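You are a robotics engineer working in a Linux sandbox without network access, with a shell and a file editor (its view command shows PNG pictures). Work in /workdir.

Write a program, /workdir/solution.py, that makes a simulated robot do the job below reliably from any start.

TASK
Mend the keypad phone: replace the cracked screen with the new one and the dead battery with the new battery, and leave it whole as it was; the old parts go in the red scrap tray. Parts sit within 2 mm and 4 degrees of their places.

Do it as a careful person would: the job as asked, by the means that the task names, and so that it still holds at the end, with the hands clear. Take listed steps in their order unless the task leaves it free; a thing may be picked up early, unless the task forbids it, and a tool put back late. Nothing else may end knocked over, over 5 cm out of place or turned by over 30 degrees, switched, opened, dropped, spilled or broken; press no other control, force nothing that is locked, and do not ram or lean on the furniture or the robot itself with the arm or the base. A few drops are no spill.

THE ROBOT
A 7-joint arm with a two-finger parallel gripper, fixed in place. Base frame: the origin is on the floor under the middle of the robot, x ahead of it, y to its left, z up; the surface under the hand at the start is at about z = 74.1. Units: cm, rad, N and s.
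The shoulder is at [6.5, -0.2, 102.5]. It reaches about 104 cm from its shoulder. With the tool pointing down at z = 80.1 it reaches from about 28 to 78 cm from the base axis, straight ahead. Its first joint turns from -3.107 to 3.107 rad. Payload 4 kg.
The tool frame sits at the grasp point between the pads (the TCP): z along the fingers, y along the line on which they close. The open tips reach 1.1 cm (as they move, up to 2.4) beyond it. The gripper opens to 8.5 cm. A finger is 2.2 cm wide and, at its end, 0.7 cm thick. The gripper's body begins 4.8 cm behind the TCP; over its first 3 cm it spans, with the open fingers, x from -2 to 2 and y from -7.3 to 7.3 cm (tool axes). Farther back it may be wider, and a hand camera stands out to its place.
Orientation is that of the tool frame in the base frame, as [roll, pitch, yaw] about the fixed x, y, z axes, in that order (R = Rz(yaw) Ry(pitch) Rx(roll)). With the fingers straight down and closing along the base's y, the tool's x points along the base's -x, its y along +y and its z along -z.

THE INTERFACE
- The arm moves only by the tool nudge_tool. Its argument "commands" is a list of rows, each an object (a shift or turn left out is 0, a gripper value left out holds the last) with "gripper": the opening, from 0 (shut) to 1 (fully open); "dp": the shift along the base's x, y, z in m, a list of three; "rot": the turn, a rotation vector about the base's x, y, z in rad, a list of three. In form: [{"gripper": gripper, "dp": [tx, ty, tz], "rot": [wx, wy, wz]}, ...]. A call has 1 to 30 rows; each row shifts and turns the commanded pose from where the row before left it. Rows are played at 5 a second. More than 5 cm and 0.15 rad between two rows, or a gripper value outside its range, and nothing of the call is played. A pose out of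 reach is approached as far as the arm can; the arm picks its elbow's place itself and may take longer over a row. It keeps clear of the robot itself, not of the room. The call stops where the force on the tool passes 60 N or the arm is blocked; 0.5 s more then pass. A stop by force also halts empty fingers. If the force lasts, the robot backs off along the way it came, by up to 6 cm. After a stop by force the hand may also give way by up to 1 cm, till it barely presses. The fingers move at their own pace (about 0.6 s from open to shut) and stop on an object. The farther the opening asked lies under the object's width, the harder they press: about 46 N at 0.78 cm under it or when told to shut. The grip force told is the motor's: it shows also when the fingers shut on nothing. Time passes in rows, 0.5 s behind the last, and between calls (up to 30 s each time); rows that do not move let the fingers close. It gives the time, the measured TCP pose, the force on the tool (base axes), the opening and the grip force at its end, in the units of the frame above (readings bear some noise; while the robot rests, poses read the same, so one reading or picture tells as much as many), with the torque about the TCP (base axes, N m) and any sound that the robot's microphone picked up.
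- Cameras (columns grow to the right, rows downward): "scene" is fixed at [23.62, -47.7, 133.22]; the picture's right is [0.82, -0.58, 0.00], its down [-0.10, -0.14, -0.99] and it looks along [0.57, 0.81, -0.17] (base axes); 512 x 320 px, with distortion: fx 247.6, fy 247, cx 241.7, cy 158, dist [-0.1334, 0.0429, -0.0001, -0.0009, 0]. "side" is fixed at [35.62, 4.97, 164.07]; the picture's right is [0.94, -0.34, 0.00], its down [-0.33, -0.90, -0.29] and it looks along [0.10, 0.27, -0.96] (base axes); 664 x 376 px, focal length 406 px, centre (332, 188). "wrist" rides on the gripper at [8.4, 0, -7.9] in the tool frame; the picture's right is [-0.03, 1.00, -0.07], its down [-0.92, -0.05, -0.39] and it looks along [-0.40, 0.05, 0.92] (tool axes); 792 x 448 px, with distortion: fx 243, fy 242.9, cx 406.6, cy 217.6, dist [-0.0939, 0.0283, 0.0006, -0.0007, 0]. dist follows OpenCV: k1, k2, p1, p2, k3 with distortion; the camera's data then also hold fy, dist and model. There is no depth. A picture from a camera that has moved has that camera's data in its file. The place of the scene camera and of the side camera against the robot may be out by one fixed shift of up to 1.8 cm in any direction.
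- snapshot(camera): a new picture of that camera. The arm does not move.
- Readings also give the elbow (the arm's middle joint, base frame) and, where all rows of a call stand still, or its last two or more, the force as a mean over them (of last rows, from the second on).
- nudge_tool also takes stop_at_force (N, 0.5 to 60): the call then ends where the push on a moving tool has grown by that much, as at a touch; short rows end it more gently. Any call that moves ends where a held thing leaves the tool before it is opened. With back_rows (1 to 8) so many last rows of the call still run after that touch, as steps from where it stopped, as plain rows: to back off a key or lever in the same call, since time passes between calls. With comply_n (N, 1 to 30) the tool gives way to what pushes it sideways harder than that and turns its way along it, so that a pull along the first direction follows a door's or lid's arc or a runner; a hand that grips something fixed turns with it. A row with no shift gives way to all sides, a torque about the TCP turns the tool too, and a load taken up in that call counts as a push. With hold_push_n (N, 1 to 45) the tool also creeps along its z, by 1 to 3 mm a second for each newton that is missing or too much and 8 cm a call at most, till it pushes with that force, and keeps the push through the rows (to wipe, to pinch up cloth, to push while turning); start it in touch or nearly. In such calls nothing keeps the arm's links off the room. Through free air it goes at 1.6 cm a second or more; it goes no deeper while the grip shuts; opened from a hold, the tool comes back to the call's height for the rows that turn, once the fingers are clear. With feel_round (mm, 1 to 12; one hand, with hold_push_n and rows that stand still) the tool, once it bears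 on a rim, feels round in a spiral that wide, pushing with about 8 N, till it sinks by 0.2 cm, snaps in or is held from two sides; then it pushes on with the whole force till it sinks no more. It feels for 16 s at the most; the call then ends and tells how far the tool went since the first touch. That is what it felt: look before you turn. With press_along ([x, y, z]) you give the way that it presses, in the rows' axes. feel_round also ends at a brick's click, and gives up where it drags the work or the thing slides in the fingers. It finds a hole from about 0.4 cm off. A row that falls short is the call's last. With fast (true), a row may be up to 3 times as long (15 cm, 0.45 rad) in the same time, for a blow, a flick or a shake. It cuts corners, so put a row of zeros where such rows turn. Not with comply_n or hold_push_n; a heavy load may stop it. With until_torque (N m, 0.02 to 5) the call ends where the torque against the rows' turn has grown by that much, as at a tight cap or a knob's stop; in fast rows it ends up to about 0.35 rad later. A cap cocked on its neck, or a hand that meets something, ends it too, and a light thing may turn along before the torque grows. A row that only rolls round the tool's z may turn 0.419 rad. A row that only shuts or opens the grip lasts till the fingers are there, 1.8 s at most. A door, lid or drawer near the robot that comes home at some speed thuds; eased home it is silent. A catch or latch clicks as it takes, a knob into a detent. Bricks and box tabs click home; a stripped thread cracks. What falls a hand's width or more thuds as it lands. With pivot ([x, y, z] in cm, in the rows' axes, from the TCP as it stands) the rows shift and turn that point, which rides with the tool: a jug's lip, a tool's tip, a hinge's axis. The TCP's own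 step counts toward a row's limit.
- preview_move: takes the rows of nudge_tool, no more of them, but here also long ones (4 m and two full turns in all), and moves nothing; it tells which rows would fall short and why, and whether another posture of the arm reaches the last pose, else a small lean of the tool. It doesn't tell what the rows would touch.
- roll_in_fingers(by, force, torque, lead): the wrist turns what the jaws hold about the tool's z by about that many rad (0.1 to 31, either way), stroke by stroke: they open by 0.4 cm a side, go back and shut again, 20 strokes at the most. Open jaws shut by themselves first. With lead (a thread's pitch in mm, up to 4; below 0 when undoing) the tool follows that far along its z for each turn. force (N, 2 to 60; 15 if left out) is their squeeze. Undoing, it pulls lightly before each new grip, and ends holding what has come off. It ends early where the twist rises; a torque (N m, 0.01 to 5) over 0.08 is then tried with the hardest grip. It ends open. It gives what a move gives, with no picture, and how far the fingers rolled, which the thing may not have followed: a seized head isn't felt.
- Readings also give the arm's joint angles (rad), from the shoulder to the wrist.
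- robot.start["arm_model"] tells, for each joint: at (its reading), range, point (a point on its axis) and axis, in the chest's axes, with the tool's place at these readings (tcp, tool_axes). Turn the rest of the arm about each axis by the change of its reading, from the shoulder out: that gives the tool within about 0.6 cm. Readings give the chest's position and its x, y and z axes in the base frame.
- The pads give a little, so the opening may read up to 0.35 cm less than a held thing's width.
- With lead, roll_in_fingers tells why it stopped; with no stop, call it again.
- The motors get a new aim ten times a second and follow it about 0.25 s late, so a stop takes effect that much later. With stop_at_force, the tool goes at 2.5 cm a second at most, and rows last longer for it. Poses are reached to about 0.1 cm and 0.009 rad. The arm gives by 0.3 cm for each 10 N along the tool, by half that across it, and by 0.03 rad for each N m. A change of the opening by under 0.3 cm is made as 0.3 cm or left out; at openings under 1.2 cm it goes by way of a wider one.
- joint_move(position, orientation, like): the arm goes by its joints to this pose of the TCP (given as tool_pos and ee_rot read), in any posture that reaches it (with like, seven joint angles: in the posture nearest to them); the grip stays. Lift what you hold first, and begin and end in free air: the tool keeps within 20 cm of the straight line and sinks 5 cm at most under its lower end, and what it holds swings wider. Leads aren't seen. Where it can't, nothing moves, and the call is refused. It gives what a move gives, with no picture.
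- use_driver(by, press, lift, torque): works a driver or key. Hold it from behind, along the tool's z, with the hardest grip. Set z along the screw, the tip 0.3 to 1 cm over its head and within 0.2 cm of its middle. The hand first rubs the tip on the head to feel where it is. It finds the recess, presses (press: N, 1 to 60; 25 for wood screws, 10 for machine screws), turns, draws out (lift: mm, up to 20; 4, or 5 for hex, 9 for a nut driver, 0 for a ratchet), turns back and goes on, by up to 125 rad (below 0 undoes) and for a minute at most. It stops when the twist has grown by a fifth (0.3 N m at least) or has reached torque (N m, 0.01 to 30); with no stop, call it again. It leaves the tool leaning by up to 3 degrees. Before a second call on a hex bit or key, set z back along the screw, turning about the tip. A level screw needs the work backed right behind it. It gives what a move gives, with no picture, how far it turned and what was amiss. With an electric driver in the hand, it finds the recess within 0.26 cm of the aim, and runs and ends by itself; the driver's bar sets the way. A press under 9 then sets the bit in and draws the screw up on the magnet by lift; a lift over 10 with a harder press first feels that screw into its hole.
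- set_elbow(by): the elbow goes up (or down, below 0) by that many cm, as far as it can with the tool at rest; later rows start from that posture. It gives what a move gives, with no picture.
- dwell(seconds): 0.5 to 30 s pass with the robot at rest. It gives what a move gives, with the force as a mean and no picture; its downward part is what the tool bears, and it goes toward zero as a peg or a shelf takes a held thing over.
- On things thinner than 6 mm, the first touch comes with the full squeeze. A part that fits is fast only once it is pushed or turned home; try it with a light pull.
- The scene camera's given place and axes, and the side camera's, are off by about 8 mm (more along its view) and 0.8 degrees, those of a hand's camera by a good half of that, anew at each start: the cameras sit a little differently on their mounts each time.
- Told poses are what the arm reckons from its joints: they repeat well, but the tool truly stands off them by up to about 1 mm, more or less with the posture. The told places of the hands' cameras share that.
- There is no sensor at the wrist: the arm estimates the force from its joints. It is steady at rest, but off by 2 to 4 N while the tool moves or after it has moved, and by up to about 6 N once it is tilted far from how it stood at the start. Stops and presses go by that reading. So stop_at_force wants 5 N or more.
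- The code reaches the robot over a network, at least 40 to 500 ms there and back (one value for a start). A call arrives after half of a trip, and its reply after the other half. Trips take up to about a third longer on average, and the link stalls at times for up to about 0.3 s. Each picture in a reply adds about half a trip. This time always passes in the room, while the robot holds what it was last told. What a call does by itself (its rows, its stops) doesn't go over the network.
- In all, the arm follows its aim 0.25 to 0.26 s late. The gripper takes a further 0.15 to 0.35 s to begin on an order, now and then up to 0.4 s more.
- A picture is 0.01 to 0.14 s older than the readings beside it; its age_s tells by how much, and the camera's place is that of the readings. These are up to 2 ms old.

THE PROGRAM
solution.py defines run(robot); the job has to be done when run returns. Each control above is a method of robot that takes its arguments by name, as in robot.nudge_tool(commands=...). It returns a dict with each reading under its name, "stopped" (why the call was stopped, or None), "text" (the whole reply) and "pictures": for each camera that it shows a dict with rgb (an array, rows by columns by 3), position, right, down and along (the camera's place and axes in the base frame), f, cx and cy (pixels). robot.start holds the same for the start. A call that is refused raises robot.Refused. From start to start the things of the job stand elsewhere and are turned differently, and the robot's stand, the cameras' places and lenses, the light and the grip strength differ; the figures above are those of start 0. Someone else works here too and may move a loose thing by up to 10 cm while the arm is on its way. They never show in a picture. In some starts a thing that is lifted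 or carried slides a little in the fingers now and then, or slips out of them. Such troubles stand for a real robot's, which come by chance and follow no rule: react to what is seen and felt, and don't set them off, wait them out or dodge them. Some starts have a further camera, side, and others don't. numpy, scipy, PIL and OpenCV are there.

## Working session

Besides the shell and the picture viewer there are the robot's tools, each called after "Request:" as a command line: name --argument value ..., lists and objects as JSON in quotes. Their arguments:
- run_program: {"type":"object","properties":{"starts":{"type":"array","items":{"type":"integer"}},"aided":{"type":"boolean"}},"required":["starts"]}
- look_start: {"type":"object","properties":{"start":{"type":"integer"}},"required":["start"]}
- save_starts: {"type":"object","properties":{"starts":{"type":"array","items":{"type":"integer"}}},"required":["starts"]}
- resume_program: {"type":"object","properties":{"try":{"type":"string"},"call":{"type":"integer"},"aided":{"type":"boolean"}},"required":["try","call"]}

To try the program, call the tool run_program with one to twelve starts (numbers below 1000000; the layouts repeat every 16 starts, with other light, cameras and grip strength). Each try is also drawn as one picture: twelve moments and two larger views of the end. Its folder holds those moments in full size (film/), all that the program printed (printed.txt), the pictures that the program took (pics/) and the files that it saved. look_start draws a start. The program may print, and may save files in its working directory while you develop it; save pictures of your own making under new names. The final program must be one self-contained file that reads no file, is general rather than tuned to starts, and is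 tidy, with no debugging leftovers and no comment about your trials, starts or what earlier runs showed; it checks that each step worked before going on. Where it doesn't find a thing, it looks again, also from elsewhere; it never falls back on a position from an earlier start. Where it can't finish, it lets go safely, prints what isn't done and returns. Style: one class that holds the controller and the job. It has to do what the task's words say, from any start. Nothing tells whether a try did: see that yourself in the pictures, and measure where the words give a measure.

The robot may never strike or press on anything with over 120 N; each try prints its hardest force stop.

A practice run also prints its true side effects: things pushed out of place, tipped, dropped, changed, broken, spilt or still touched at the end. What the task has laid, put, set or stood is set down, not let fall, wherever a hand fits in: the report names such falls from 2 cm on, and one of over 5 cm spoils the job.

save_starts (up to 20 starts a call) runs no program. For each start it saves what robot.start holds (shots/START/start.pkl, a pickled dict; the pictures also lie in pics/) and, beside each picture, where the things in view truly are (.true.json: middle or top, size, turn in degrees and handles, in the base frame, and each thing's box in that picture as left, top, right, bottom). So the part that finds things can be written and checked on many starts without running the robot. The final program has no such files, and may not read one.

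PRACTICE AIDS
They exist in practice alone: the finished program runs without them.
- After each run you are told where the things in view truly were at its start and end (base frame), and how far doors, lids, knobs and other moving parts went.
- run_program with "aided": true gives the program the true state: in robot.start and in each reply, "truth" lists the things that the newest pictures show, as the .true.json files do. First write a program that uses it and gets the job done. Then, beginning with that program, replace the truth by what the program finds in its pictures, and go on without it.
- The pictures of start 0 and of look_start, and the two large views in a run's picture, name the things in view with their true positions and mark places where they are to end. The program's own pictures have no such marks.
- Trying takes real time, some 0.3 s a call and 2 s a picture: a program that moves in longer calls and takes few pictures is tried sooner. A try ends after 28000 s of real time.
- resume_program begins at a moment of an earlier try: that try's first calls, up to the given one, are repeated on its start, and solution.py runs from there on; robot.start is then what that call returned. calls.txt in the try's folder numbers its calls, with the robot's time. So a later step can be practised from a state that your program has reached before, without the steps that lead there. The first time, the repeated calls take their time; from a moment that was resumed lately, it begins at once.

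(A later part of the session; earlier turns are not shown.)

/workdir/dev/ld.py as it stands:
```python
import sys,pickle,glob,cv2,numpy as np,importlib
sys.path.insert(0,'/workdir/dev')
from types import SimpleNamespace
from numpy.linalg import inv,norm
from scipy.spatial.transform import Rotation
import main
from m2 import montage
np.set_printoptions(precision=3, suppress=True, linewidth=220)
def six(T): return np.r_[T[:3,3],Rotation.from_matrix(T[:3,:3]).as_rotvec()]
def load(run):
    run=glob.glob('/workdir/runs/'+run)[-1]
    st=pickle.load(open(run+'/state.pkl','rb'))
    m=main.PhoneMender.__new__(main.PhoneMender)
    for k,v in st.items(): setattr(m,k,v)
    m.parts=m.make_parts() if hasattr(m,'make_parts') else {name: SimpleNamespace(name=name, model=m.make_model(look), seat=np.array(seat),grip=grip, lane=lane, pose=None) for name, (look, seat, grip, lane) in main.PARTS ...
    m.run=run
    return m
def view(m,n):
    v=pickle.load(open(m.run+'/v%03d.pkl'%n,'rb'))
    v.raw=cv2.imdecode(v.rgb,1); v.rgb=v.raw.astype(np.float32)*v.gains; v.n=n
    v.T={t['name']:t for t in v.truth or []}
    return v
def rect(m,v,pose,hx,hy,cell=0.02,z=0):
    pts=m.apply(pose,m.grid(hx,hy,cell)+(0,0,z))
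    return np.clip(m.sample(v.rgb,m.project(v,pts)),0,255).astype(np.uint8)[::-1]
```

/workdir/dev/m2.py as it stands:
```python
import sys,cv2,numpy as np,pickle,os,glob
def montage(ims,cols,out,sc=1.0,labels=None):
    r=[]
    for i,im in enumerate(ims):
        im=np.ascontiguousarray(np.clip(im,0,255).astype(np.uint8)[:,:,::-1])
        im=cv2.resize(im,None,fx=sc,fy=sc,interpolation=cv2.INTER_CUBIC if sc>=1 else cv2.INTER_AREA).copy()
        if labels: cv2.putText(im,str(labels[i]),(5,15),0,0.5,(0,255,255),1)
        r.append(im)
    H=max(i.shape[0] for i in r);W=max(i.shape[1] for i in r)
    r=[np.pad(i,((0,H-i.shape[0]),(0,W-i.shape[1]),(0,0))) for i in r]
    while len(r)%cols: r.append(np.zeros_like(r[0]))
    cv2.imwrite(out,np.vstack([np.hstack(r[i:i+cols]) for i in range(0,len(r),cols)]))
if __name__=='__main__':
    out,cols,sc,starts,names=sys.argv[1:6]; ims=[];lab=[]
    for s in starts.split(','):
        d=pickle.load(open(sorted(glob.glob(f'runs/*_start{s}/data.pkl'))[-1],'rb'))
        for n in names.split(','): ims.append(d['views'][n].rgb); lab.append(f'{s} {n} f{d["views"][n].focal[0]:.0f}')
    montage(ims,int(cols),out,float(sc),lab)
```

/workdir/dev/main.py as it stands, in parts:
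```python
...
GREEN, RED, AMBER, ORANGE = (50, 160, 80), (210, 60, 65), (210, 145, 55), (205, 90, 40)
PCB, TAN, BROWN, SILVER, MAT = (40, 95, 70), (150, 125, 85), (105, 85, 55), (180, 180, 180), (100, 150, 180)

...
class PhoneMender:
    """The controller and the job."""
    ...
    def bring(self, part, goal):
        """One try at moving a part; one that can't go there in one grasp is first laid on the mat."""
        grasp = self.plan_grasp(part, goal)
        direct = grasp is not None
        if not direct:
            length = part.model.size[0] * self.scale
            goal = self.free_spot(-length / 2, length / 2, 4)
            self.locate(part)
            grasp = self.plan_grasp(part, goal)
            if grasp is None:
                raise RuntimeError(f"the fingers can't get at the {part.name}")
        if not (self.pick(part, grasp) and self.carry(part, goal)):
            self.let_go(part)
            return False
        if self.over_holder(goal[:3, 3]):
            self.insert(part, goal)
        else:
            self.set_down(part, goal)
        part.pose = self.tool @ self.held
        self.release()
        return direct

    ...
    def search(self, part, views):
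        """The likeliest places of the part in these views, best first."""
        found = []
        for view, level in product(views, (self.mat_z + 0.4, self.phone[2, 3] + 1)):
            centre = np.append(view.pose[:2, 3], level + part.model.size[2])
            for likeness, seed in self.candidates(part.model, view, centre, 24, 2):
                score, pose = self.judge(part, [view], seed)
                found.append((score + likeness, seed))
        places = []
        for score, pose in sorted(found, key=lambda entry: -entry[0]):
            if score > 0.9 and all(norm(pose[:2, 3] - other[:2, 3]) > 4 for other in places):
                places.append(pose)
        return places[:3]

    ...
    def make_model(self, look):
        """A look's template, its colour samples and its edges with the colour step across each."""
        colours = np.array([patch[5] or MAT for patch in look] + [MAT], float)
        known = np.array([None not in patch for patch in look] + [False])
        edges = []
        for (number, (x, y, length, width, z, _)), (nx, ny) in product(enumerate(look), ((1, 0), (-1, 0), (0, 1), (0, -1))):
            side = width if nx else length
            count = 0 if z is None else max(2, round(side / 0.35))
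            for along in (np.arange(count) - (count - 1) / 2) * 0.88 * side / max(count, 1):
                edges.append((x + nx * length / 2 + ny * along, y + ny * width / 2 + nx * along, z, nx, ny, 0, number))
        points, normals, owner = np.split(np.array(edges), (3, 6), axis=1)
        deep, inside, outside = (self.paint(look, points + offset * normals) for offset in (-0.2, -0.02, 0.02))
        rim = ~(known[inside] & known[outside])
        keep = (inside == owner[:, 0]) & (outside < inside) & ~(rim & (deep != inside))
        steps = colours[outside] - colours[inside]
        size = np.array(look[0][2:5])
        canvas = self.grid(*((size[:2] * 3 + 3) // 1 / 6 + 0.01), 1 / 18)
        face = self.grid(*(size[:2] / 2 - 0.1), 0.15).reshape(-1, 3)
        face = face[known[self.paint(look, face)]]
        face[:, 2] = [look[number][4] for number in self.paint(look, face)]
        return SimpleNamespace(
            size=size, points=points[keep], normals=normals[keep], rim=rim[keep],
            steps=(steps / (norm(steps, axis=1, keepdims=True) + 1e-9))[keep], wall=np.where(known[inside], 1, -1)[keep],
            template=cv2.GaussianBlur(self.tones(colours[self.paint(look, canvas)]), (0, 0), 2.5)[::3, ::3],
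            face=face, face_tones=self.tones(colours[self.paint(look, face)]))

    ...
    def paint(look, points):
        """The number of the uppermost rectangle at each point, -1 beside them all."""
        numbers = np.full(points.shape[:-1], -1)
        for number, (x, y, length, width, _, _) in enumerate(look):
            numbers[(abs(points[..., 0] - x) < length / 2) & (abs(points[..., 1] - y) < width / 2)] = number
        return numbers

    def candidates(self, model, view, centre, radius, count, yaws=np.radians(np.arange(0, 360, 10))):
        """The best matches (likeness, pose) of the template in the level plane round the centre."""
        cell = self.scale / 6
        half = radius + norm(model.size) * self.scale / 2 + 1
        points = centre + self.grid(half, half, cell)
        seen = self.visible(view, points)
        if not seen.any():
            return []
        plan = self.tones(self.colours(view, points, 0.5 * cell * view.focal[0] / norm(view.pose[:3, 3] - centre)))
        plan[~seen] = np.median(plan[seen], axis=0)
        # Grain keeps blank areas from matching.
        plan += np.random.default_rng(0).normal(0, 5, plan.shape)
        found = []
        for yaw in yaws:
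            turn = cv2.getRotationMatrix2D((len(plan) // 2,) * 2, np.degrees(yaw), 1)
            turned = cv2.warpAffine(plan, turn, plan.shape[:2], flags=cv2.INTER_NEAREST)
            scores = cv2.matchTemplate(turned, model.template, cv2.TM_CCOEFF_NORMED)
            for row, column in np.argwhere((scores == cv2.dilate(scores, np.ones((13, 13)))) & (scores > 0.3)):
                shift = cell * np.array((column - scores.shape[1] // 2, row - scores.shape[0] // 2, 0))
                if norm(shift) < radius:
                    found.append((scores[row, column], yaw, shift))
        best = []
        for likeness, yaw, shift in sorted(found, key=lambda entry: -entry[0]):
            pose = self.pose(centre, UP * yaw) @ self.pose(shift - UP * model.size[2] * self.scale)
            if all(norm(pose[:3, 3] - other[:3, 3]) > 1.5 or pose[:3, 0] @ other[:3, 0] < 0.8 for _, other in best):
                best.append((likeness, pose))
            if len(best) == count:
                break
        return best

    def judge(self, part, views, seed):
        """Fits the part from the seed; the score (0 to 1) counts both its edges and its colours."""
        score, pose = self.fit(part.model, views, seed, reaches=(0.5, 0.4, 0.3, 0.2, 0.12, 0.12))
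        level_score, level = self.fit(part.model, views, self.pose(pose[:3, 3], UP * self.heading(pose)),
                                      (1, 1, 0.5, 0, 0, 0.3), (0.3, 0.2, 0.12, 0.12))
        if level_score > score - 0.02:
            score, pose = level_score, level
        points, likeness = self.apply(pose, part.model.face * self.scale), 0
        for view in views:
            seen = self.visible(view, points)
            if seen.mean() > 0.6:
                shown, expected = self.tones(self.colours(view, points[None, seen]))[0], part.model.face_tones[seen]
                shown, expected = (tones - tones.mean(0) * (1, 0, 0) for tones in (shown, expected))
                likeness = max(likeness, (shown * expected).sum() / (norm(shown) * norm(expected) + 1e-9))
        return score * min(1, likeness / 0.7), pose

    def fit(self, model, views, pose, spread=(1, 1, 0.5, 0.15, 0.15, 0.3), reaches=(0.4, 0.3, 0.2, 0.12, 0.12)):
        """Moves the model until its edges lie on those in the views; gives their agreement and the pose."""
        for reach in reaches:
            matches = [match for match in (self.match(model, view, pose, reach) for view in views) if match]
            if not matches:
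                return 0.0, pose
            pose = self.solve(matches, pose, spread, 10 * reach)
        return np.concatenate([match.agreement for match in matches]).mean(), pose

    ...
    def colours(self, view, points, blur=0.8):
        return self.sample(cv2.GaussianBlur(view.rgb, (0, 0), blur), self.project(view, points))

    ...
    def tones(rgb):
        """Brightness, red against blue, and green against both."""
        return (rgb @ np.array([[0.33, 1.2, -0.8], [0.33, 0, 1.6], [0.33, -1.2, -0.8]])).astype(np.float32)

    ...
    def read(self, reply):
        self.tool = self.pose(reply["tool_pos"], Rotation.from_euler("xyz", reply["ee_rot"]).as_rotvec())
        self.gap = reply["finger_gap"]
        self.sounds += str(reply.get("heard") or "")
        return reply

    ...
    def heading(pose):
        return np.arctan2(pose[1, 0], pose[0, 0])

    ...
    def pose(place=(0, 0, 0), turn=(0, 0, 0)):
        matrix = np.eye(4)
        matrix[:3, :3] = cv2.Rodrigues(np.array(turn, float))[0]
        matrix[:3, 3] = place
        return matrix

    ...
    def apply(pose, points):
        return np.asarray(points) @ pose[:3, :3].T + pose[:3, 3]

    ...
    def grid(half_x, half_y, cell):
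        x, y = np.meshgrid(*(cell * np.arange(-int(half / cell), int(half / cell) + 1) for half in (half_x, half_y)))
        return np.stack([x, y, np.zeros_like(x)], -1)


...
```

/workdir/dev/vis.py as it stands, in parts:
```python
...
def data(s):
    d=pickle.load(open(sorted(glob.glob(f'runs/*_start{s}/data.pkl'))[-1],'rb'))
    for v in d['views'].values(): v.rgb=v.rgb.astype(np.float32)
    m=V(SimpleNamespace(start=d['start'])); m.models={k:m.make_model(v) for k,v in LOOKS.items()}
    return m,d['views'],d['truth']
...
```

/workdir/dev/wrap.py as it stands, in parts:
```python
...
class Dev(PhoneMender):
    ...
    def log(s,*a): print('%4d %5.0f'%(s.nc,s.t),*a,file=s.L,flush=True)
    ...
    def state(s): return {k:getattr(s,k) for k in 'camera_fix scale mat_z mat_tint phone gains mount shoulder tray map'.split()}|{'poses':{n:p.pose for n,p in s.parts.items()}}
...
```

View /workdir/tmp/a.png

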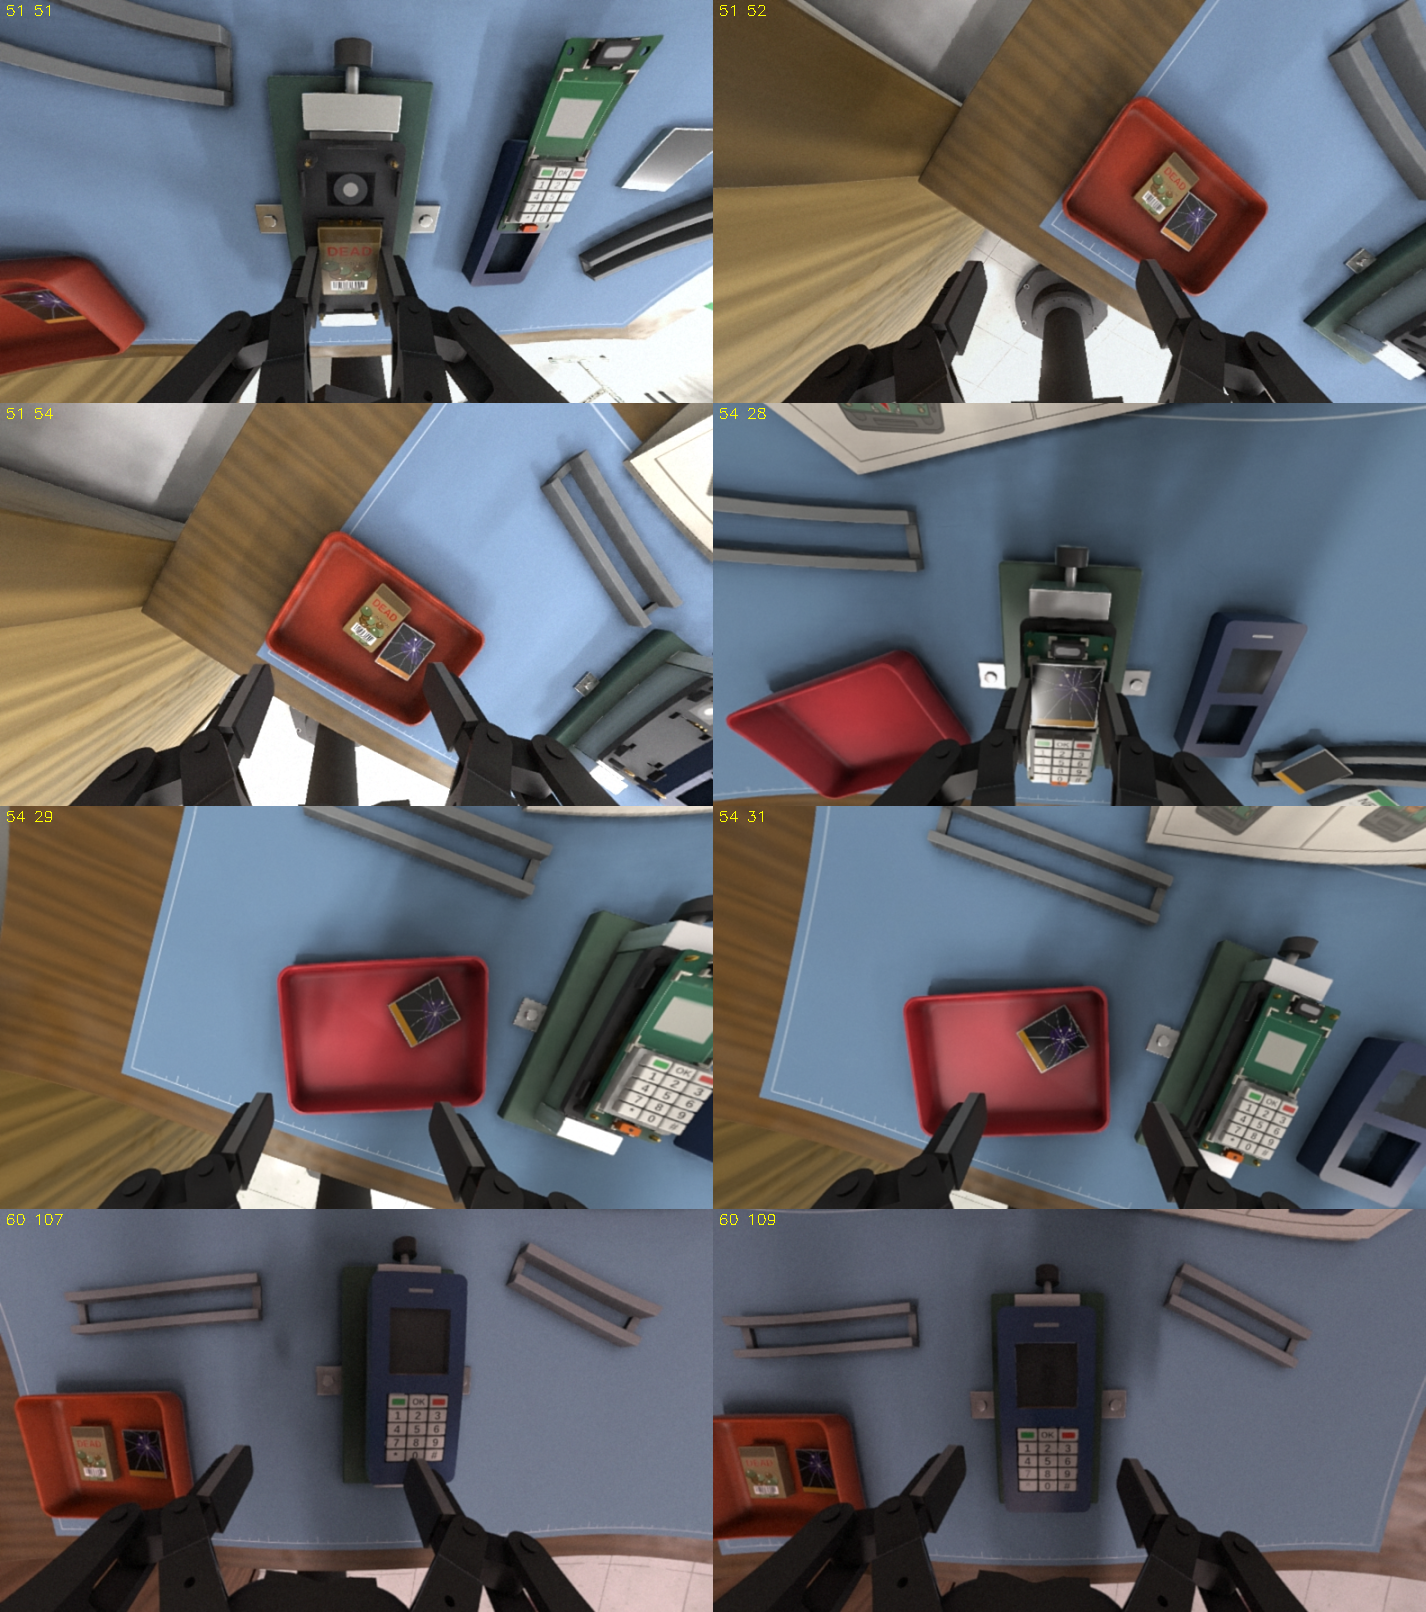

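```bash
cd /workdir && cat > solution.py <<'EOF'
def run(robot):
    o=robot.start; print(o['tool_pos'],o['force'],o['finger_gap'])
    for i in range(13):
        o=robot.nudge_tool(commands=[{'dp':[0,0,-0.002]}])
        print(i,o['tool_pos'],o['force'],o['wrist_torque'],o['finger_gap'],o.get('heard'),o['stopped'])
        if o.get('heard') or o['stopped'] or o['force'][2]>52: break
EOF
```

```text
(no output)
```

Request:
resume_program --try "013_start60" --call 513

```text
start 60: the program ran to its end; ended at 545 s after 11 calls; force stops 0; side effects: mend cover is still touched; picture: runs/014_start60/film.png
truly, at the start (base frame, cm): new battery middle [63.9, 46.6, 74.7], turned -52.0 degrees; new screen middle [59.0, 52.9, 74.5], turned -52.0 degrees; keypad middle [41.9, 49.5, 78.1], turned -31.0 degrees; front cover middle [43.3, 51.9, 77.5], turned -31.0 degrees; cracked screen middle [44.5, 53.9, 77.9], turned -31.0 degrees; scrap tray top [17.6, 59.6, 73.6], turned -31.0 degrees; red scrap tray middle [17.6, 59.6, 74.5], turned -31.0 degrees; parts rest middle [29.5, 67.9, 73.8], turned -30.0 degrees; spares rest middle [61.5, 49.8, 73.8], turned -52.0 degrees
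truly, at the end (base frame, cm): new battery middle [42.9, 51.3, 77.0], turned -31.0 degrees; new screen middle [44.5, 53.9, 77.9], turned -31.0 degrees; keypad middle [41.9, 49.5, 78.1], turned -31.0 degrees; front cover middle [43.3, 51.9, 77.5], turned -31.0 degrees; cracked screen middle [20.0, 58.2, 73.9], turned -31.0 degrees; dead battery middle [15.3, 61.0, 74.1], turned -31.0 degrees; scrap tray top [17.6, 59.6, 73.6], turned -31.0 degrees; spares rest middle [61.5, 49.8, 73.8], turned -52.0 degrees; parts rest middle [29.5, 67.9, 73.8], turned -30.0 degrees; leaflet middle [62.6, 70.9, 86.8], turned -37.0 degrees; red scrap tray middle [17.6, 59.6, 74.5], turned -31.0 degrees
[43.8, 52.7, 80.78] [0.6, -1.0, 7.0] 3.88
0 [43.8, 52.71, 80.77] [-0.3, -2.3, 9.8] [0.18, 0.31, 0.18] 3.88 None None
1 [43.79, 52.71, 80.76] [-0.5, -2.7, 11.1] [0.15, 0.34, 0.17] 3.91 None None
2 [43.8, 52.71, 80.75] [-1.1, -3.6, 13.8] [0.11, 0.36, 0.18] 3.91 None None
3 [43.83, 52.78, 80.76] [-0.8, -1.9, 13.3] [0.18, 0.24, 0.13] 3.95 None None
4 [43.83, 52.79, 80.8] [-2.4, -5.6, 18.9] [0.12, 0.16, 0.01] 3.51 None None
5 [43.84, 52.78, 80.79] [-2.7, -5.2, 21.2] [0.07, 0.21, -0.01] 3.55 None None
6 [43.85, 52.78, 80.78] [-3.5, -6.4, 23.9] [0.08, 0.22, -0.01] 3.59 None None
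7 [43.86, 52.78, 80.77] [-3.8, -7.1, 25.7] [0.07, 0.26, -0.01] 3.59 None None
8 [43.87, 52.79, 80.75] [-4.0, -8.8, 28.2] [-0.06, 0.34, -0.01] 3.59 None None
9 [43.88, 52.78, 80.73] [-4.8, -9.0, 30.9] [-0.03, 0.41, 0.0] 3.65 None None
10 [43.84, 52.74, 80.62] [-5.9, -11.8, 33.7] [0.01, 0.45, 0.05] 3.69 snap None
```

```bash
cd /workdir/dev && cat ../runs/013_start59/log.txt | head -8 | cut -c1-200; cat > a.py <<'EOF'
from ld import *
ims=[];lab=[]
for run,ns in (('013_start55',(0,1,2)),('013_start59',(0,1,2,3,4,5))):
    m=load(run)
    for n in ns: v=view(m,n); ims.append(v.raw); lab.append(run[-2:]+' %d f%d'%(n,v.focal[0]))
montage(ims,3,'/workdir/tmp/a.png',0.68,lab)
EOF
python a.py
```

```text
   6    17 EVENT stop@6 reach
   6    17 [1.0, 1.2, -1.1] [52.65, 48.44, 91.83] [0.609, 1.337, -0.487, 0.026, 0.024, 1.937, 1.763] 8.53
  15    29 EVENT stop@15 reach
  15    29 [1.1, 1.3, 0.3] [59.87, 48.59, 84.28] [0.672, 1.384, -0.23, 0.051, 0.096, 1.707, 1.567] 8.53
Traceback (most recent call last):
  File "solution.py", line 972, in run
    try: d.mend()
         ~~~~~~^^
```

View /workdir/tmp/a.png

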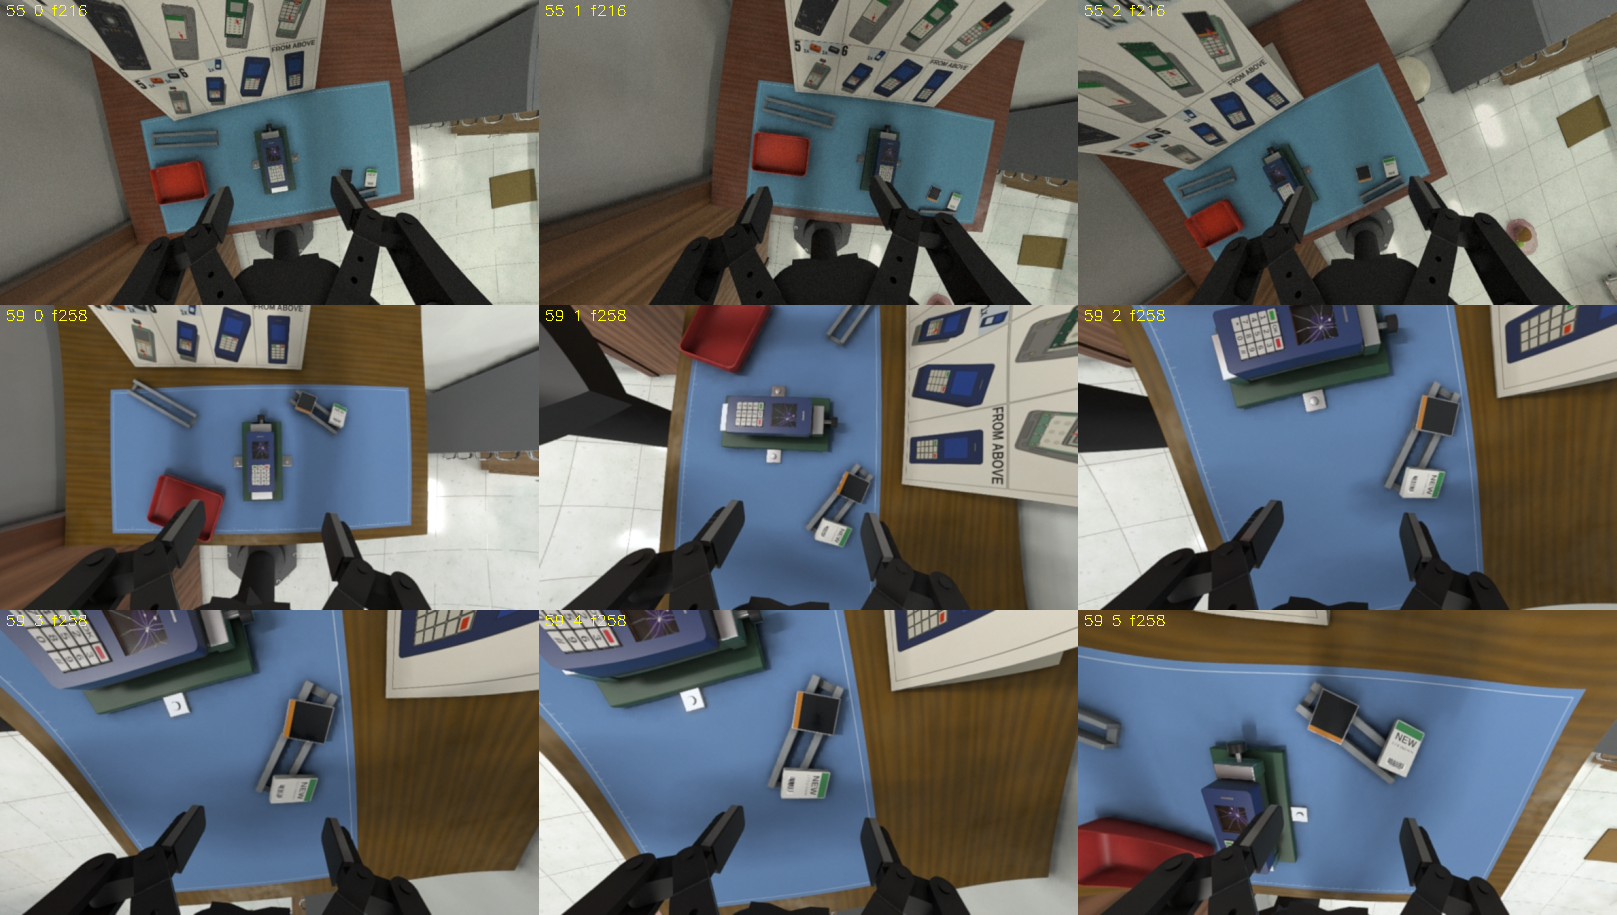

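```bash
cd /workdir/dev && python - <<'EOF'
import pickle,glob
d=pickle.load(open('../runs/011_start41/data.pkl','rb'))
print(d.keys(), list(d['views'].keys()))
v=list(d['views'].values())[0]; print(vars(v).keys(), v.rgb.dtype)
print({k:(type(x),) for k,x in d.items()})
EOF
sed -n 1,30p t4.py
```

```text
dict_keys(['views', 'truth', 'start']) ['o', 'c0', 'c1', 'c2', 'c3', 'c4', 'L', 'R', 'b0', 'b1', 'b2', 's0', 's1', 's2']
dict_keys(['rgb', 'pose', 'focal', 'centre', 'distortion', 'tool', 'gap']) uint8
{'views': (<class 'dict'>,), 'truth': (<class 'dict'>,), 'start': (<class 'dict'>,)}
from vis import *
from m2 import montage
import os,json
from scipy import ndimage
np.set_printoptions(precision=2,suppress=True,linewidth=200)
def chroma(rgb): 
    l=np.log(rgb+8); return l[...,1:]-l[...,:1]
ims=[];lab=[]
for i in sorted(int(x) for x in os.listdir('shots')):
    st=pickle.load(open(f'shots/{i}/start.pkl','rb')); m=V(SimpleNamespace(start=st))
    T={t['name']:t for f in glob.glob(f'shots/{i}/pics/*.true.json') for t in json.load(open(f))['things']}
    P=m.grid(100,100,1)+[6,0,74.1]; r=norm(P[...,:2]-[6,0],axis=-1); out=[]
    for cams in (['scene'],['scene','wrist'],['scene','side','wrist']):
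        acc=np.zeros(P.shape[:2],bool)
        for c in cams:
            if c not in st['pictures']: continue
            v=m.make_view(st['pictures'][c]); px=m.project(v,P)
            seen=(px>0).all(-1)&(px<v.rgb.shape[1::-1]).all(-1)&((P-v.pose[:3,3])@v.pose[:3,2]>5)
            rgb=m.sample(cv2.GaussianBlur(v.rgb,(0,0),1),px); ch=chroma(rgb)
            acc|=seen&(ch.min(-1)>0.12)&(ch.sum(-1)>0.35)&(r>30)&(r<95)&(rgb.max(-1)>50)
            if cams==['scene']: im=rgb*seen[...,None]; im[acc&~ndimage.binary_erosion(acc)]=[255,255,0]
        acc=ndimage.binary_opening(acc,iterations=1)
        dens=ndimage.gaussian_filter(acc*1.,18); k=np.unravel_index(dens.argmax(),dens.shape)
        out.append((round(float(np.degrees(m.azimuth(P[k])-m.azimuth(T['front cover']['centre'])))),round(float(r[k]-norm(np.array(T['front cover']['centre'][:2])-[6,0]))),int(acc.sum())))
    print(i,out,end=' | '); ims.append(im); lab.append(i)
montage(ims,9,'tmp/a.png',1,lab)
cal=pickle.load(open('tmp/cal.pkl','rb')); ims=[]
for s in STARTS:
    m,vs,T=data(s); m.camera_fix,m.scale,ph=cal[s]; mat=ph[2,3]-3.2-0.22*m.scale; v=vs['L']
    def col(P,v=v): return m.sample(v.rgb,m.project(v,P)).reshape(-1,3)
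```

```bash
cd /workdir/dev && cat >> ld.py <<'EOF'
def blank():
    m=main.PhoneMender.__new__(main.PhoneMender); m.camera_fix=np.eye(4); m.scale=1.0; m.shoulder=np.array([6,0,102.5]); m.mat_z=74.1; m.gains=np.ones(3,np.float32); return m
def overviews():
    out=[]
    for r in sorted(glob.glob('/workdir/runs/*')):
        try:
            if glob.glob(r+'/data.pkl'):
                d=pickle.load(open(r+'/data.pkl','rb')); v=d['views']['o']; v.raw=v.rgb; v.rgb=v.rgb.astype(np.float32); T=d['truth']['o']
                T={t['name']:t for t in T} if isinstance(T,list) else T
            elif glob.glob(r+'/v000.pkl'):
                v=view(SimpleNamespace(run=r),0); T=v.T
            else: continue
            out.append((r.split('/')[-1],v,T['front cover']))
        except KeyError as e: pass
    return out
EOF
cat > a.py <<'EOF'
from ld import *
m=blank(); ims=[];lab=[]
for r,v,t in overviews():
    P=m.pose(np.add(t['centre'],(0,0,0.87)),(0,0,np.radians(t['yaw']+90)))
    ims.append(rect(m,v,P,12,7,0.1)); lab.append(r[9:]+' s%.2f'%(t['size'][1]/12.7))
montage(ims,6,'/workdir/tmp/a.png',1,lab)
EOF
python a.py
```

```text
(no output)
```

View /workdir/tmp/a.png

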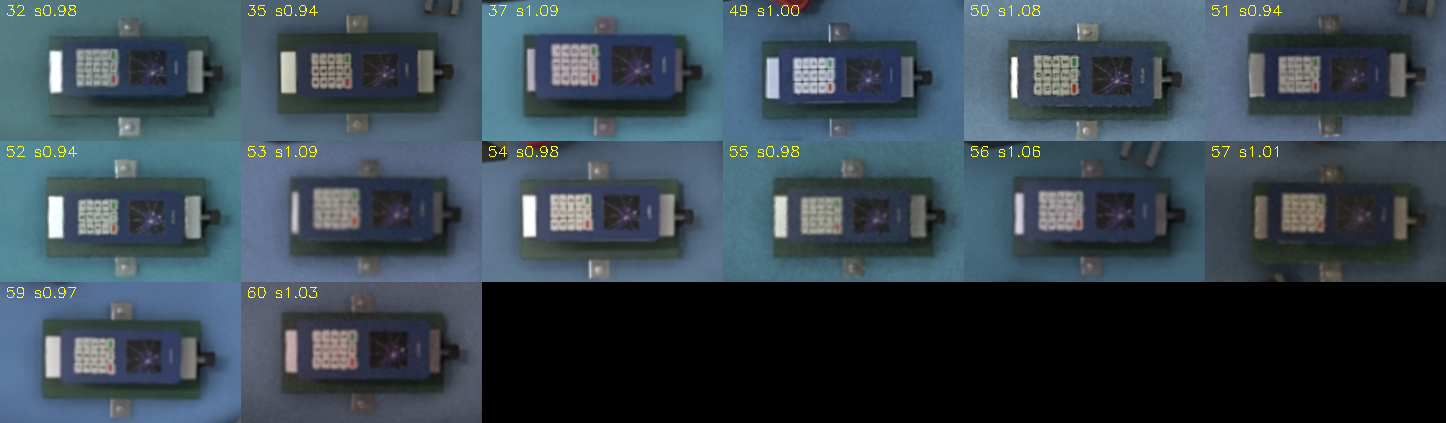

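```bash
cd /workdir && python - <<'EOF'
p='dev/main.py'; s=open(p).read()
s=s.replace('''            template=cv2.GaussianBlur(self.tones(colours[self.paint(look, canvas)]), (0, 0), 2.5)[::3, ::3],
''','''            templates=[cv2.GaussianBlur(self.tones(np.where(canvas[..., None] < 0, ground, colours[canvas])), (0, 0), 2.5)[::3, ::3]
                       for ground in GROUNDS],
''')
s=s.replace("canvas = self.grid(*((size[:2] * 3 + 3) // 1 / 6 + 0.01), 1 / 18)","canvas = self.paint(look, self.grid(*((size[:2] * 3 + 3) // 1 / 6 + 0.01), 1 / 18))")
s=s.replace('''            scores = cv2.matchTemplate(turned, model.template, cv2.TM_CCOEFF_NORMED)
''','''            scores = np.max([cv2.matchTemplate(turned, each, cv2.TM_CCOEFF_NORMED) for each in model.templates], axis=0)
''')
s=s.replace('''PCB, TAN, BROWN, SILVER, MAT = (40, 95, 70), (150, 125, 85), (105, 85, 55), (180, 180, 180), (100, 150, 180)''','''PCB, TAN, BROWN, SILVER = (40, 95, 70), (150, 125, 85), (105, 85, 55), (180, 180, 180)
GROUNDS = MAT, TRAY, HOLDER = (100, 150, 180), (170, 50, 45), (50, 70, 65)''')
s=s.replace('''    def judge(self, part, views, seed):''','''    def judge(self, model, views, seed):''')
a=s.index('    def judge('); b=s.index('    def fit(')
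s=s[:a]+s[a:b].replace('part.model','model')+s[b:]
s=s.replace('self.judge(part, ','self.judge(part.model, ')
open(p,'w').write(s)
p='dev/ld.py'; s=open(p).read()
s=s.replace("T=d['truth']['o']","T=d['truth']")
open(p,'w').write(s)
EOF
cd dev; cat > a.py <<'EOF'
from ld import *
m=blank(); model=m.make_model(main.PHONE)
for r,v,t in overviews():
    c=v.pose[:3,3]+v.pose[:3,2]*(74.1-v.pose[2,3])/v.pose[2,2]
    out=[]
    for l,p in m.candidates(model,v,c+(0,0,5.2),25,4):
        sc,q=m.judge(model,[v],p)
        out.append('%s%.2f/%.2f'%('*' if norm(p[:2,3]-t['centre'][:2])<2.5 and abs(np.degrees(m.heading(p))-t['yaw']-90)<12 else ' ',l,sc))
    print(r,'f%d'%v.focal[0],*out)
EOF
time python a.py
```

```text
010_start32 f231 *0.72/0.70  0.50/0.24  0.47/0.26  0.46/0.23
010_start33 f233 *0.79/0.74  0.53/0.25  0.53/0.14  0.48/0.34
010_start34 f326 *0.74/0.63  0.49/0.31  0.46/0.29  0.46/0.00
010_start35 f390 *0.62/0.56  0.45/0.15  0.44/0.03  0.43/0.10
010_start36 f293 *0.79/0.69  0.53/0.28  0.49/0.47  0.49/0.26
010_start37 f225 *0.72/0.64  0.47/0.30  0.46/0.39  0.43/0.22
010_start38 f268 *0.80/0.73  0.55/0.27  0.53/0.47  0.51/0.27
010_start39 f190 *0.72/0.66  0.46/0.10  0.45/0.22  0.45/0.26
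011_start17 f441 *0.79/0.76  0.58/0.26  0.51/0.27  0.47/0.43
011_start40 f228 *0.73/0.71  0.52/0.37  0.48/0.26  0.47/0.38
011_start41 f256 *0.72/0.64  0.52/0.22  0.48/0.24  0.47/0.27
011_start42 f227 *0.74/0.62  0.54/0.33  0.49/0.28  0.48/0.28
011_start43 f224 *0.80/0.70  0.50/0.35  0.50/0.30  0.50/0.49
011_start44 f245 *0.77/0.71  0.54/0.29  0.51/0.22  0.51/0.30
011_start45 f225 *0.78/0.74  0.53/0.39  0.53/0.25  0.52/0.26
011_start46 f266 *0.70/0.56  0.47/0.22  0.46/0.23  0.46/0.06
011_start47 f373 *0.77/0.66  0.58/0.41  0.53/0.19  0.49/0.00
012_start32 f231 *0.60/0.66  0.47/0.34  0.42/0.14  0.42/0.29
012_start35 f390 *0.54/0.71  0.47/0.16  0.42/0.01  0.41/0.12
012_start37 f225 *0.68/0.60  0.53/0.29  0.51/0.31  0.48/0.20
013_start49 f222 *0.71/0.74  0.49/0.29  0.48/0.34  0.47/0.34
013_start50 f230 *0.68/0.78  0.50/0.31  0.44/0.33  0.42/0.31
013_start51 f222 *0.69/0.66  0.47/0.28  0.46/0.22  0.41/0.18
013_start52 f260 *0.60/0.71  0.53/0.29  0.49/0.23  0.48/0.25
013_start53 f232 *0.68/0.60  0.52/0.29  0.49/0.25  0.48/0.22
013_start54 f252 *0.72/0.70  0.51/0.27  0.48/0.28  0.47/0.26
013_start55 f216 *0.60/0.68  0.47/0.00  0.45/0.00  0.45/0.04
013_start56 f257 *0.70/0.67  0.54/0.29  0.53/0.25  0.52/0.31
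013_start57 f184 *0.73/0.53  0.59/0.32  0.58/0.23  0.56/0.24
013_start59 f258 *0.69/0.71  0.55/0.26  0.50/0.20  0.46/0.19
013_start60 f231 *0.76/0.71  0.56/0.22  0.55/0.20  0.55/0.24
real	0m51.061s
user	0m51.210s
sys	0m0.550s
```

```bash
cd /workdir/dev; cat > held.py <<'EOF'
from ld import *
import re
TN={'cover':'front cover','board':'main board'}
def pairs(pat):
    for r in sorted(glob.glob('/workdir/runs/'+pat)):
        if not glob.glob(r+'/state.pkl'): continue
        m=load(r.split('/')[-1]); g=None
        for l in open(r+'/log.txt'):
            a=re.search(r'gripped (.*) view (\d+)',l); b=re.search(r' held (.*?) view (\d+)',l)
            if a: g=int(a[2])
            if b: yield r[-6:],m,m.parts[b[1]],view(m,g),view(m,int(b[2]))
def truth(m,part,v):
    t=v.T.get(TN.get(part.name,part.name))
    return (m.apply(inv(v.tool@v.held),t['centre']),t['tilt']) if t else (np.full(3,np.nan),-1)
if __name__=='__main__':
  np.set_printoptions(precision=2,sign=' ',floatmode='fixed')
  for r,m,part,v0,v1 in pairs('013*'):
    o=[]
    for v in (v0,v1):
        e=v.tool@v0.held; sc,p=m.fit(part.model,[v],e,(0.3,0.03,0.1,0,0.05,0)); o.append((sc,six(inv(e)@p)[[0,2,4]]))
    t0,t1=truth(m,part,v0),truth(m,part,v1)
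    print(r[-2:],'%-14s'%part.name,'%.2f'%o[0][0],o[0][1],'%.2f'%o[1][0],o[1][1],'diff',o[1][1]-o[0][1],'true',t1[0]-t0[0],t1[1])
EOF
time python held.py
```

```text
49 cover          0.68 [ 0.50  0.74 -0.07] 0.93 [-0.02  0.02  0.00] diff [-0.52 -0.72  0.07] true [ 0.02 -0.05 -0.02] 0
49 cracked screen 0.83 [ 0.51  0.63 -0.07] 0.97 [ 0.12  0.05 -0.00] diff [-0.39 -0.58  0.07] true [-0.01 -0.04 -0.06] 0
49 board          0.83 [-0.15 -0.06  0.02] 0.85 [-0.12 -0.04  0.02] diff [ 0.03  0.01 -0.00] true [ 0.06 -0.03 -0.01] 0
49 dead battery   0.90 [-0.06  0.02  0.00] 0.79 [-0.03  0.11  0.02] diff [ 0.02  0.09  0.02] true [-0.04 -0.06  0.02] 0
49 new battery    0.91 [-0.06  0.02 -0.00] 0.89 [-0.08  0.02 -0.00] diff [-0.02  0.01  0.00] true [ 0.00 -0.03  0.09] 1
49 board          0.85 [-0.14 -0.06  0.02] 0.84 [-0.16 -0.06  0.02] diff [-0.02 -0.00 -0.00] true [-0.02  0.03  0.08] 0
49 new screen     0.94 [ 0.05  0.07  0.00] 0.74 [ 0.02  0.05 -0.00] diff [-0.03 -0.02 -0.01] true [ 0.08 -0.04  0.11] 1
49 cover          0.72 [-0.14  0.09  0.04] 0.89 [-0.05 -0.01  0.01] diff [ 0.09 -0.10 -0.04] true [-0.02  0.06 -0.01] 0
50 cover          0.80 [-0.11  0.08  0.03] 0.94 [-0.01  0.02  0.01] diff [ 0.10 -0.06 -0.02] true [ 0.08 -0.05 -0.07] 0
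50 cracked screen 0.90 [ 0.07  0.06 -0.01] 0.92 [ 0.06  0.00 -0.01] diff [-0.01 -0.06  0.00] true [-0.04 -0.03  0.01] 0
50 board          0.84 [-0.08 -0.01 -0.00] 0.86 [-0.12 -0.04  0.00] diff [-0.04 -0.03  0.00] true [ 0.03  0.03  0.00] 0
50 dead battery   0.86 [-0.05  0.03 -0.00] 0.70 [ 0.05  0.15 -0.03] diff [ 0.10  0.12 -0.02] true [-0.05  0.00  0.00] 0
50 new battery    0.82 [-0.11 -0.02 -0.00] 0.88 [-0.05 -0.07 -0.01] diff [ 0.06 -0.05 -0.00] true [-0.10 -0.00 -0.10] 0
50 board          0.82 [-0.18 -0.09  0.02] 0.84 [-0.12 -0.05  0.01] diff [ 0.06  0.04 -0.01] true [-0.04 -0.00 -0.01] 0
50 new screen     0.98 [ 0.10  0.21 -0.02] 0.91 [ 0.12  0.18 -0.01] diff [ 0.03 -0.03  0.01] true [ 0.08 -0.02  0.00] 1
50 cover          0.88 [ 0.01  0.03 -0.00] 0.91 [-0.01 -0.02 -0.00] diff [-0.02 -0.04  0.00] true [ 0.01 -0.08 -0.02] 0
51 cover          0.77 [ 0.12  0.12 -0.01] 0.80 [-0.10  0.05  0.04] diff [-0.21 -0.07  0.05] true [ 0.04  0.07  0.02] 0
51 cracked screen 0.97 [ 0.04  0.05 -0.01] 0.98 [ 0.02 -0.01 -0.01] diff [-0.02 -0.06  0.00] true [ 0.03  0.08  0.06] 0
51 board          0.80 [-0.09 -0.05  0.01] 0.84 [-0.09 -0.07  0.01] diff [ 0.00 -0.02  0.00] true [ 0.05 -0.02 -0.09] 0
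52 cover          0.86 [-0.05  0.03  0.00] 0.91 [-0.05  0.02  0.00] diff [-0.00 -0.01  0.00] true [ 0.01  0.08 -0.03] 0
52 cracked screen 0.69 [ 0.32  0.44 -0.07] 0.98 [ 0.01  0.02 -0.01] diff [-0.30 -0.42  0.06] true [-0.08 -0.02 -0.03] 0
52 board          0.82 [-0.11 -0.05  0.01] 0.85 [-0.07 -0.05  0.02] diff [ 0.04 -0.00  0.00] true [-0.01  0.04 -0.03] 0
52 dead battery   0.83 [-0.13 -0.09 -0.00] 0.83 [-0.11  0.07  0.01] diff [ 0.02  0.16  0.01] true [-0.05  0.02  0.03] 0
52 new battery    0.92 [-0.09 -0.03  0.00] 0.85 [-0.16 -0.11  0.01] diff [-0.07 -0.08  0.01] true [ 0.07  0.04 -0.08] 0
52 board          0.81 [-0.10 -0.08  0.01] 0.84 [-0.09 -0.05  0.01] diff [ 0.01  0.04 -0.00] true [ 0.01 -0.17  0.02] 0
52 new screen     0.92 [ 0.02  0.02  0.01] 0.75 [-0.10  0.13  0.14] diff [-0.13  0.11  0.13] true [-0.01  0.06  0.00] 2
52 cover          0.79 [ 0.03  0.02  0.00] 0.83 [ 0.01  0.05  0.02] diff [-0.02  0.03  0.01] true [ 0.01 -0.09 -0.00] 0
53 cover          0.90 [-0.03  0.05  0.02] 0.90 [-0.03  0.01  0.02] diff [-0.00 -0.03 -0.00] true [ 0.04  0.01 -0.00] 0
53 cracked screen 0.73 [ 0.01  0.08 -0.01] 0.77 [-0.02  0.03 -0.01] diff [-0.03 -0.05  0.01] true [-0.12 -0.06  0.04] 0
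53 board          0.75 [-0.04  0.04  0.00] 0.83 [-0.09 -0.04  0.01] diff [-0.05 -0.08  0.00] true [ 0.00 -0.04 -0.03] 0
53 dead battery   0.81 [-0.04 -0.07  0.00] 0.78 [ 0.02  0.01 -0.01] diff [ 0.06  0.09 -0.01] true [-0.09 -0.06  0.05] 0
53 new battery    0.89 [-0.02 -0.04  0.01] 0.87 [-0.06 -0.09  0.01] diff [-0.04 -0.06  0.00] true [-0.07  0.06 -0.01] 0
53 board          0.79 [-0.18 -0.05  0.01] 0.79 [-0.18 -0.01  0.01] diff [ 0.01  0.03  0.00] true [-0.07  0.01  0.03] 0
53 new screen     0.97 [ 0.02  0.03  0.00] 0.79 [ 0.01 -0.02 -0.01] diff [-0.02 -0.05 -0.01] true [-0.07  0.09  0.01] 0
53 cover          0.73 [ 0.00  0.00  0.01] 0.81 [-0.02 -0.01  0.01] diff [-0.02 -0.02 -0.00] true [-0.05 -0.06 -0.06] 0
54 cover          0.89 [-0.04  0.01  0.01] 0.79 [-0.12  0.08  0.05] diff [-0.08  0.07  0.04] true [-0.01 -0.01 -0.01] 0
54 cracked screen 0.95 [ 0.05  0.07 -0.01] 0.97 [ 0.06  0.12 -0.01] diff [ 0.01  0.05  0.00] true [ 19.98 -38.34  -4.81] 0
54 board          0.78 [-0.06  0.00  0.00] 0.83 [-0.13 -0.04  0.01] diff [-0.07 -0.05  0.01] true [-0.07 -0.03  0.03] 0
54 dead battery   0.86 [-0.06  0.02 -0.00] 0.85 [ 0.14  0.21 -0.03] diff [ 0.20  0.19 -0.02] true [ 0.04 -0.09 -0.04] 1
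54 new battery    0.85 [-0.12  0.03  0.01] 0.88 [-0.09  0.04  0.01] diff [ 0.03  0.01  0.00] true [ 0.05 -0.05  0.05] 0
54 board          0.84 [-0.12 -0.04  0.02] 0.81 [-0.14 -0.12 -0.04] diff [-0.03 -0.08 -0.06] true [ 0.10  0.03 -0.10] 3
56 cover          0.70 [ 0.06  0.35  0.01] 0.90 [-0.03 -0.05  0.01] diff [-0.08 -0.40 -0.00] true [-0.01 -0.01  0.03] 0
56 cracked screen 0.72 [ 0.03  0.07 -0.02] 0.73 [ 0.21  0.29 -0.04] diff [ 0.17  0.22 -0.02] true [-0.01  0.06  0.01] 0
56 board          0.82 [-0.12 -0.05  0.00] 0.87 [-0.07 -0.08  0.00] diff [ 0.05 -0.03 -0.00] true [ 0.03 -0.12 -0.09] 0
56 dead battery   0.81 [-0.11 -0.04  0.00] 0.78 [ 0.08  0.14 -0.03] diff [ 0.19  0.19 -0.03] true [-0.04 -0.05 -0.02] 0
56 new battery    0.93 [-0.05  0.02  0.00] 0.90 [-0.09 -0.03  0.01] diff [-0.04 -0.05  0.01] true [-0.09 -0.01  0.02] 0
56 board          0.80 [-0.13 -0.05  0.00] 0.70 [-0.32 -0.17  0.03] diff [-0.19 -0.12  0.03] true [-0.06 -0.03 -0.01] 0
56 board          0.74 [ 0.01  0.01  0.00] 0.76 [-0.09 -0.07  0.02] diff [-0.10 -0.07  0.02] true [-0.02  0.02  0.03] 0
56 new screen     0.97 [-0.04  0.10 -0.01] 0.75 [-0.10  0.03 -0.01] diff [-0.05 -0.07 -0.00] true [-0.04 -0.02  0.00] 0
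56 cover          0.73 [-0.05 -0.01  0.01] 0.87 [-0.03 -0.03  0.01] diff [ 0.02 -0.03  0.00] true [-0.07 -0.00 -0.04] 0
57 cover          0.87 [ 0.01  0.05 -0.00] 0.88 [ 0.00 -0.06  0.01] diff [-0.00 -0.10  0.01] true [ 0.11  0.00 -0.01] 0
57 cracked screen 0.98 [-0.02  0.04 -0.01] 0.94 [ 0.03  0.12 -0.01] diff [ 0.06  0.08 -0.00] true [-0.03  0.07  0.01] 0
57 board          0.79 [-0.15 -0.03  0.01] 0.82 [-0.14 -0.03  0.01] diff [ 0.01 -0.00 -0.00] true [ 0.00 -0.03  0.02] 0
57 dead battery   0.94 [-0.08  0.01 -0.00] 0.88 [ 0.01  0.07 -0.01] diff [ 0.10  0.06 -0.01] true [ 0.02 -0.01 -0.04] 0
57 new battery    0.95 [-0.08 -0.03  0.01] 0.95 [-0.08 -0.08  0.01] diff [-0.01 -0.05  0.00] true [-0.01 -0.00 -0.00] 0
57 board          0.79 [-0.16 -0.08  0.03] 0.81 [-0.16 -0.04  0.03] diff [ 0.00  0.04  0.00] true [-0.05  0.04 -0.01] 0
57 new screen     0.99 [ 0.03  0.07 -0.01] 0.98 [ 0.02  0.03 -0.01] diff [-0.01 -0.04 -0.00] true [ 0.02 -0.01 -0.03] 0
57 cover          0.84 [-0.05 -0.01  0.00] 0.92 [-0.08 -0.03  0.00] diff [-0.02 -0.02  0.00] true [-0.05  0.01  0.09] 0
60 cover          0.78 [ 0.06  0.11 -0.00] 0.93 [-0.00  0.02  0.01] diff [-0.07 -0.09  0.02] true [ 0.04 -0.02  0.09] 0
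60 cracked screen 0.86 [ 0.01  0.03 -0.01] 0.93 [ 0.05  0.10 -0.01] diff [ 0.04  0.07  0.00] true [-0.01  0.01 -0.04] 0
60 board          0.78 [-0.08  0.00  0.01] 0.82 [-0.09 -0.00  0.02] diff [-0.01 -0.00  0.00] true [ 0.04  0.03 -0.04] 0
60 dead battery   0.81 [-0.09 -0.05 -0.00] 0.70 [-0.07 -0.09 -0.01] diff [ 0.02 -0.03 -0.01] true [ 0.02 -0.05  0.06] 0
60 new battery    0.85 [-0.03 -0.00 -0.01] 0.86 [-0.07 -0.04  0.00] diff [-0.04 -0.04  0.01] true [ 0.05 -0.00 -0.04] 0
60 board          0.82 [-0.10 -0.07  0.02] 0.81 [-0.09 -0.07  0.01] diff [ 0.01 -0.00 -0.00] true [-0.05  0.01 -0.01] 0
60 new screen     0.92 [ 0.02  0.06  0.00] 0.85 [ 0.03  0.11 -0.01] diff [ 0.01  0.04 -0.01] true [-0.02  0.05 -0.02] 0
60 cover          0.78 [-0.02 -0.01  0.00] 0.81 [-0.03  0.05  0.03] diff [-0.01  0.06  0.02] true [ 0.05  0.05  0.01] 0
60 cover          0.75 [ 0.04  0.09 -0.00] 0.82 [-0.09  0.05  0.02] diff [-0.12 -0.04  0.02] true [-0.07  0.03 -0.09] 0
60 cover          0.77 [ 0.10  0.12 -0.01] 0.83 [-0.05  0.07  0.02] diff [-0.15 -0.06  0.03] true [ 0.02 -0.05  0.02] 0
60 cover          0.82 [ 0.05  0.10 -0.01] 0.84 [-0.04  0.04  0.02] diff [-0.08 -0.06  0.03] true [-0.02 -0.00 -0.02] 0
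60 cover          0.84 [ 0.04  0.12 -0.00] 0.83 [-0.06  0.05  0.03] diff [-0.10 -0.07  0.03] true [ 0.03  0.09 -0.04] 0
real	0m3.895s
user	0m3.840s
sys	0m0.184s
```

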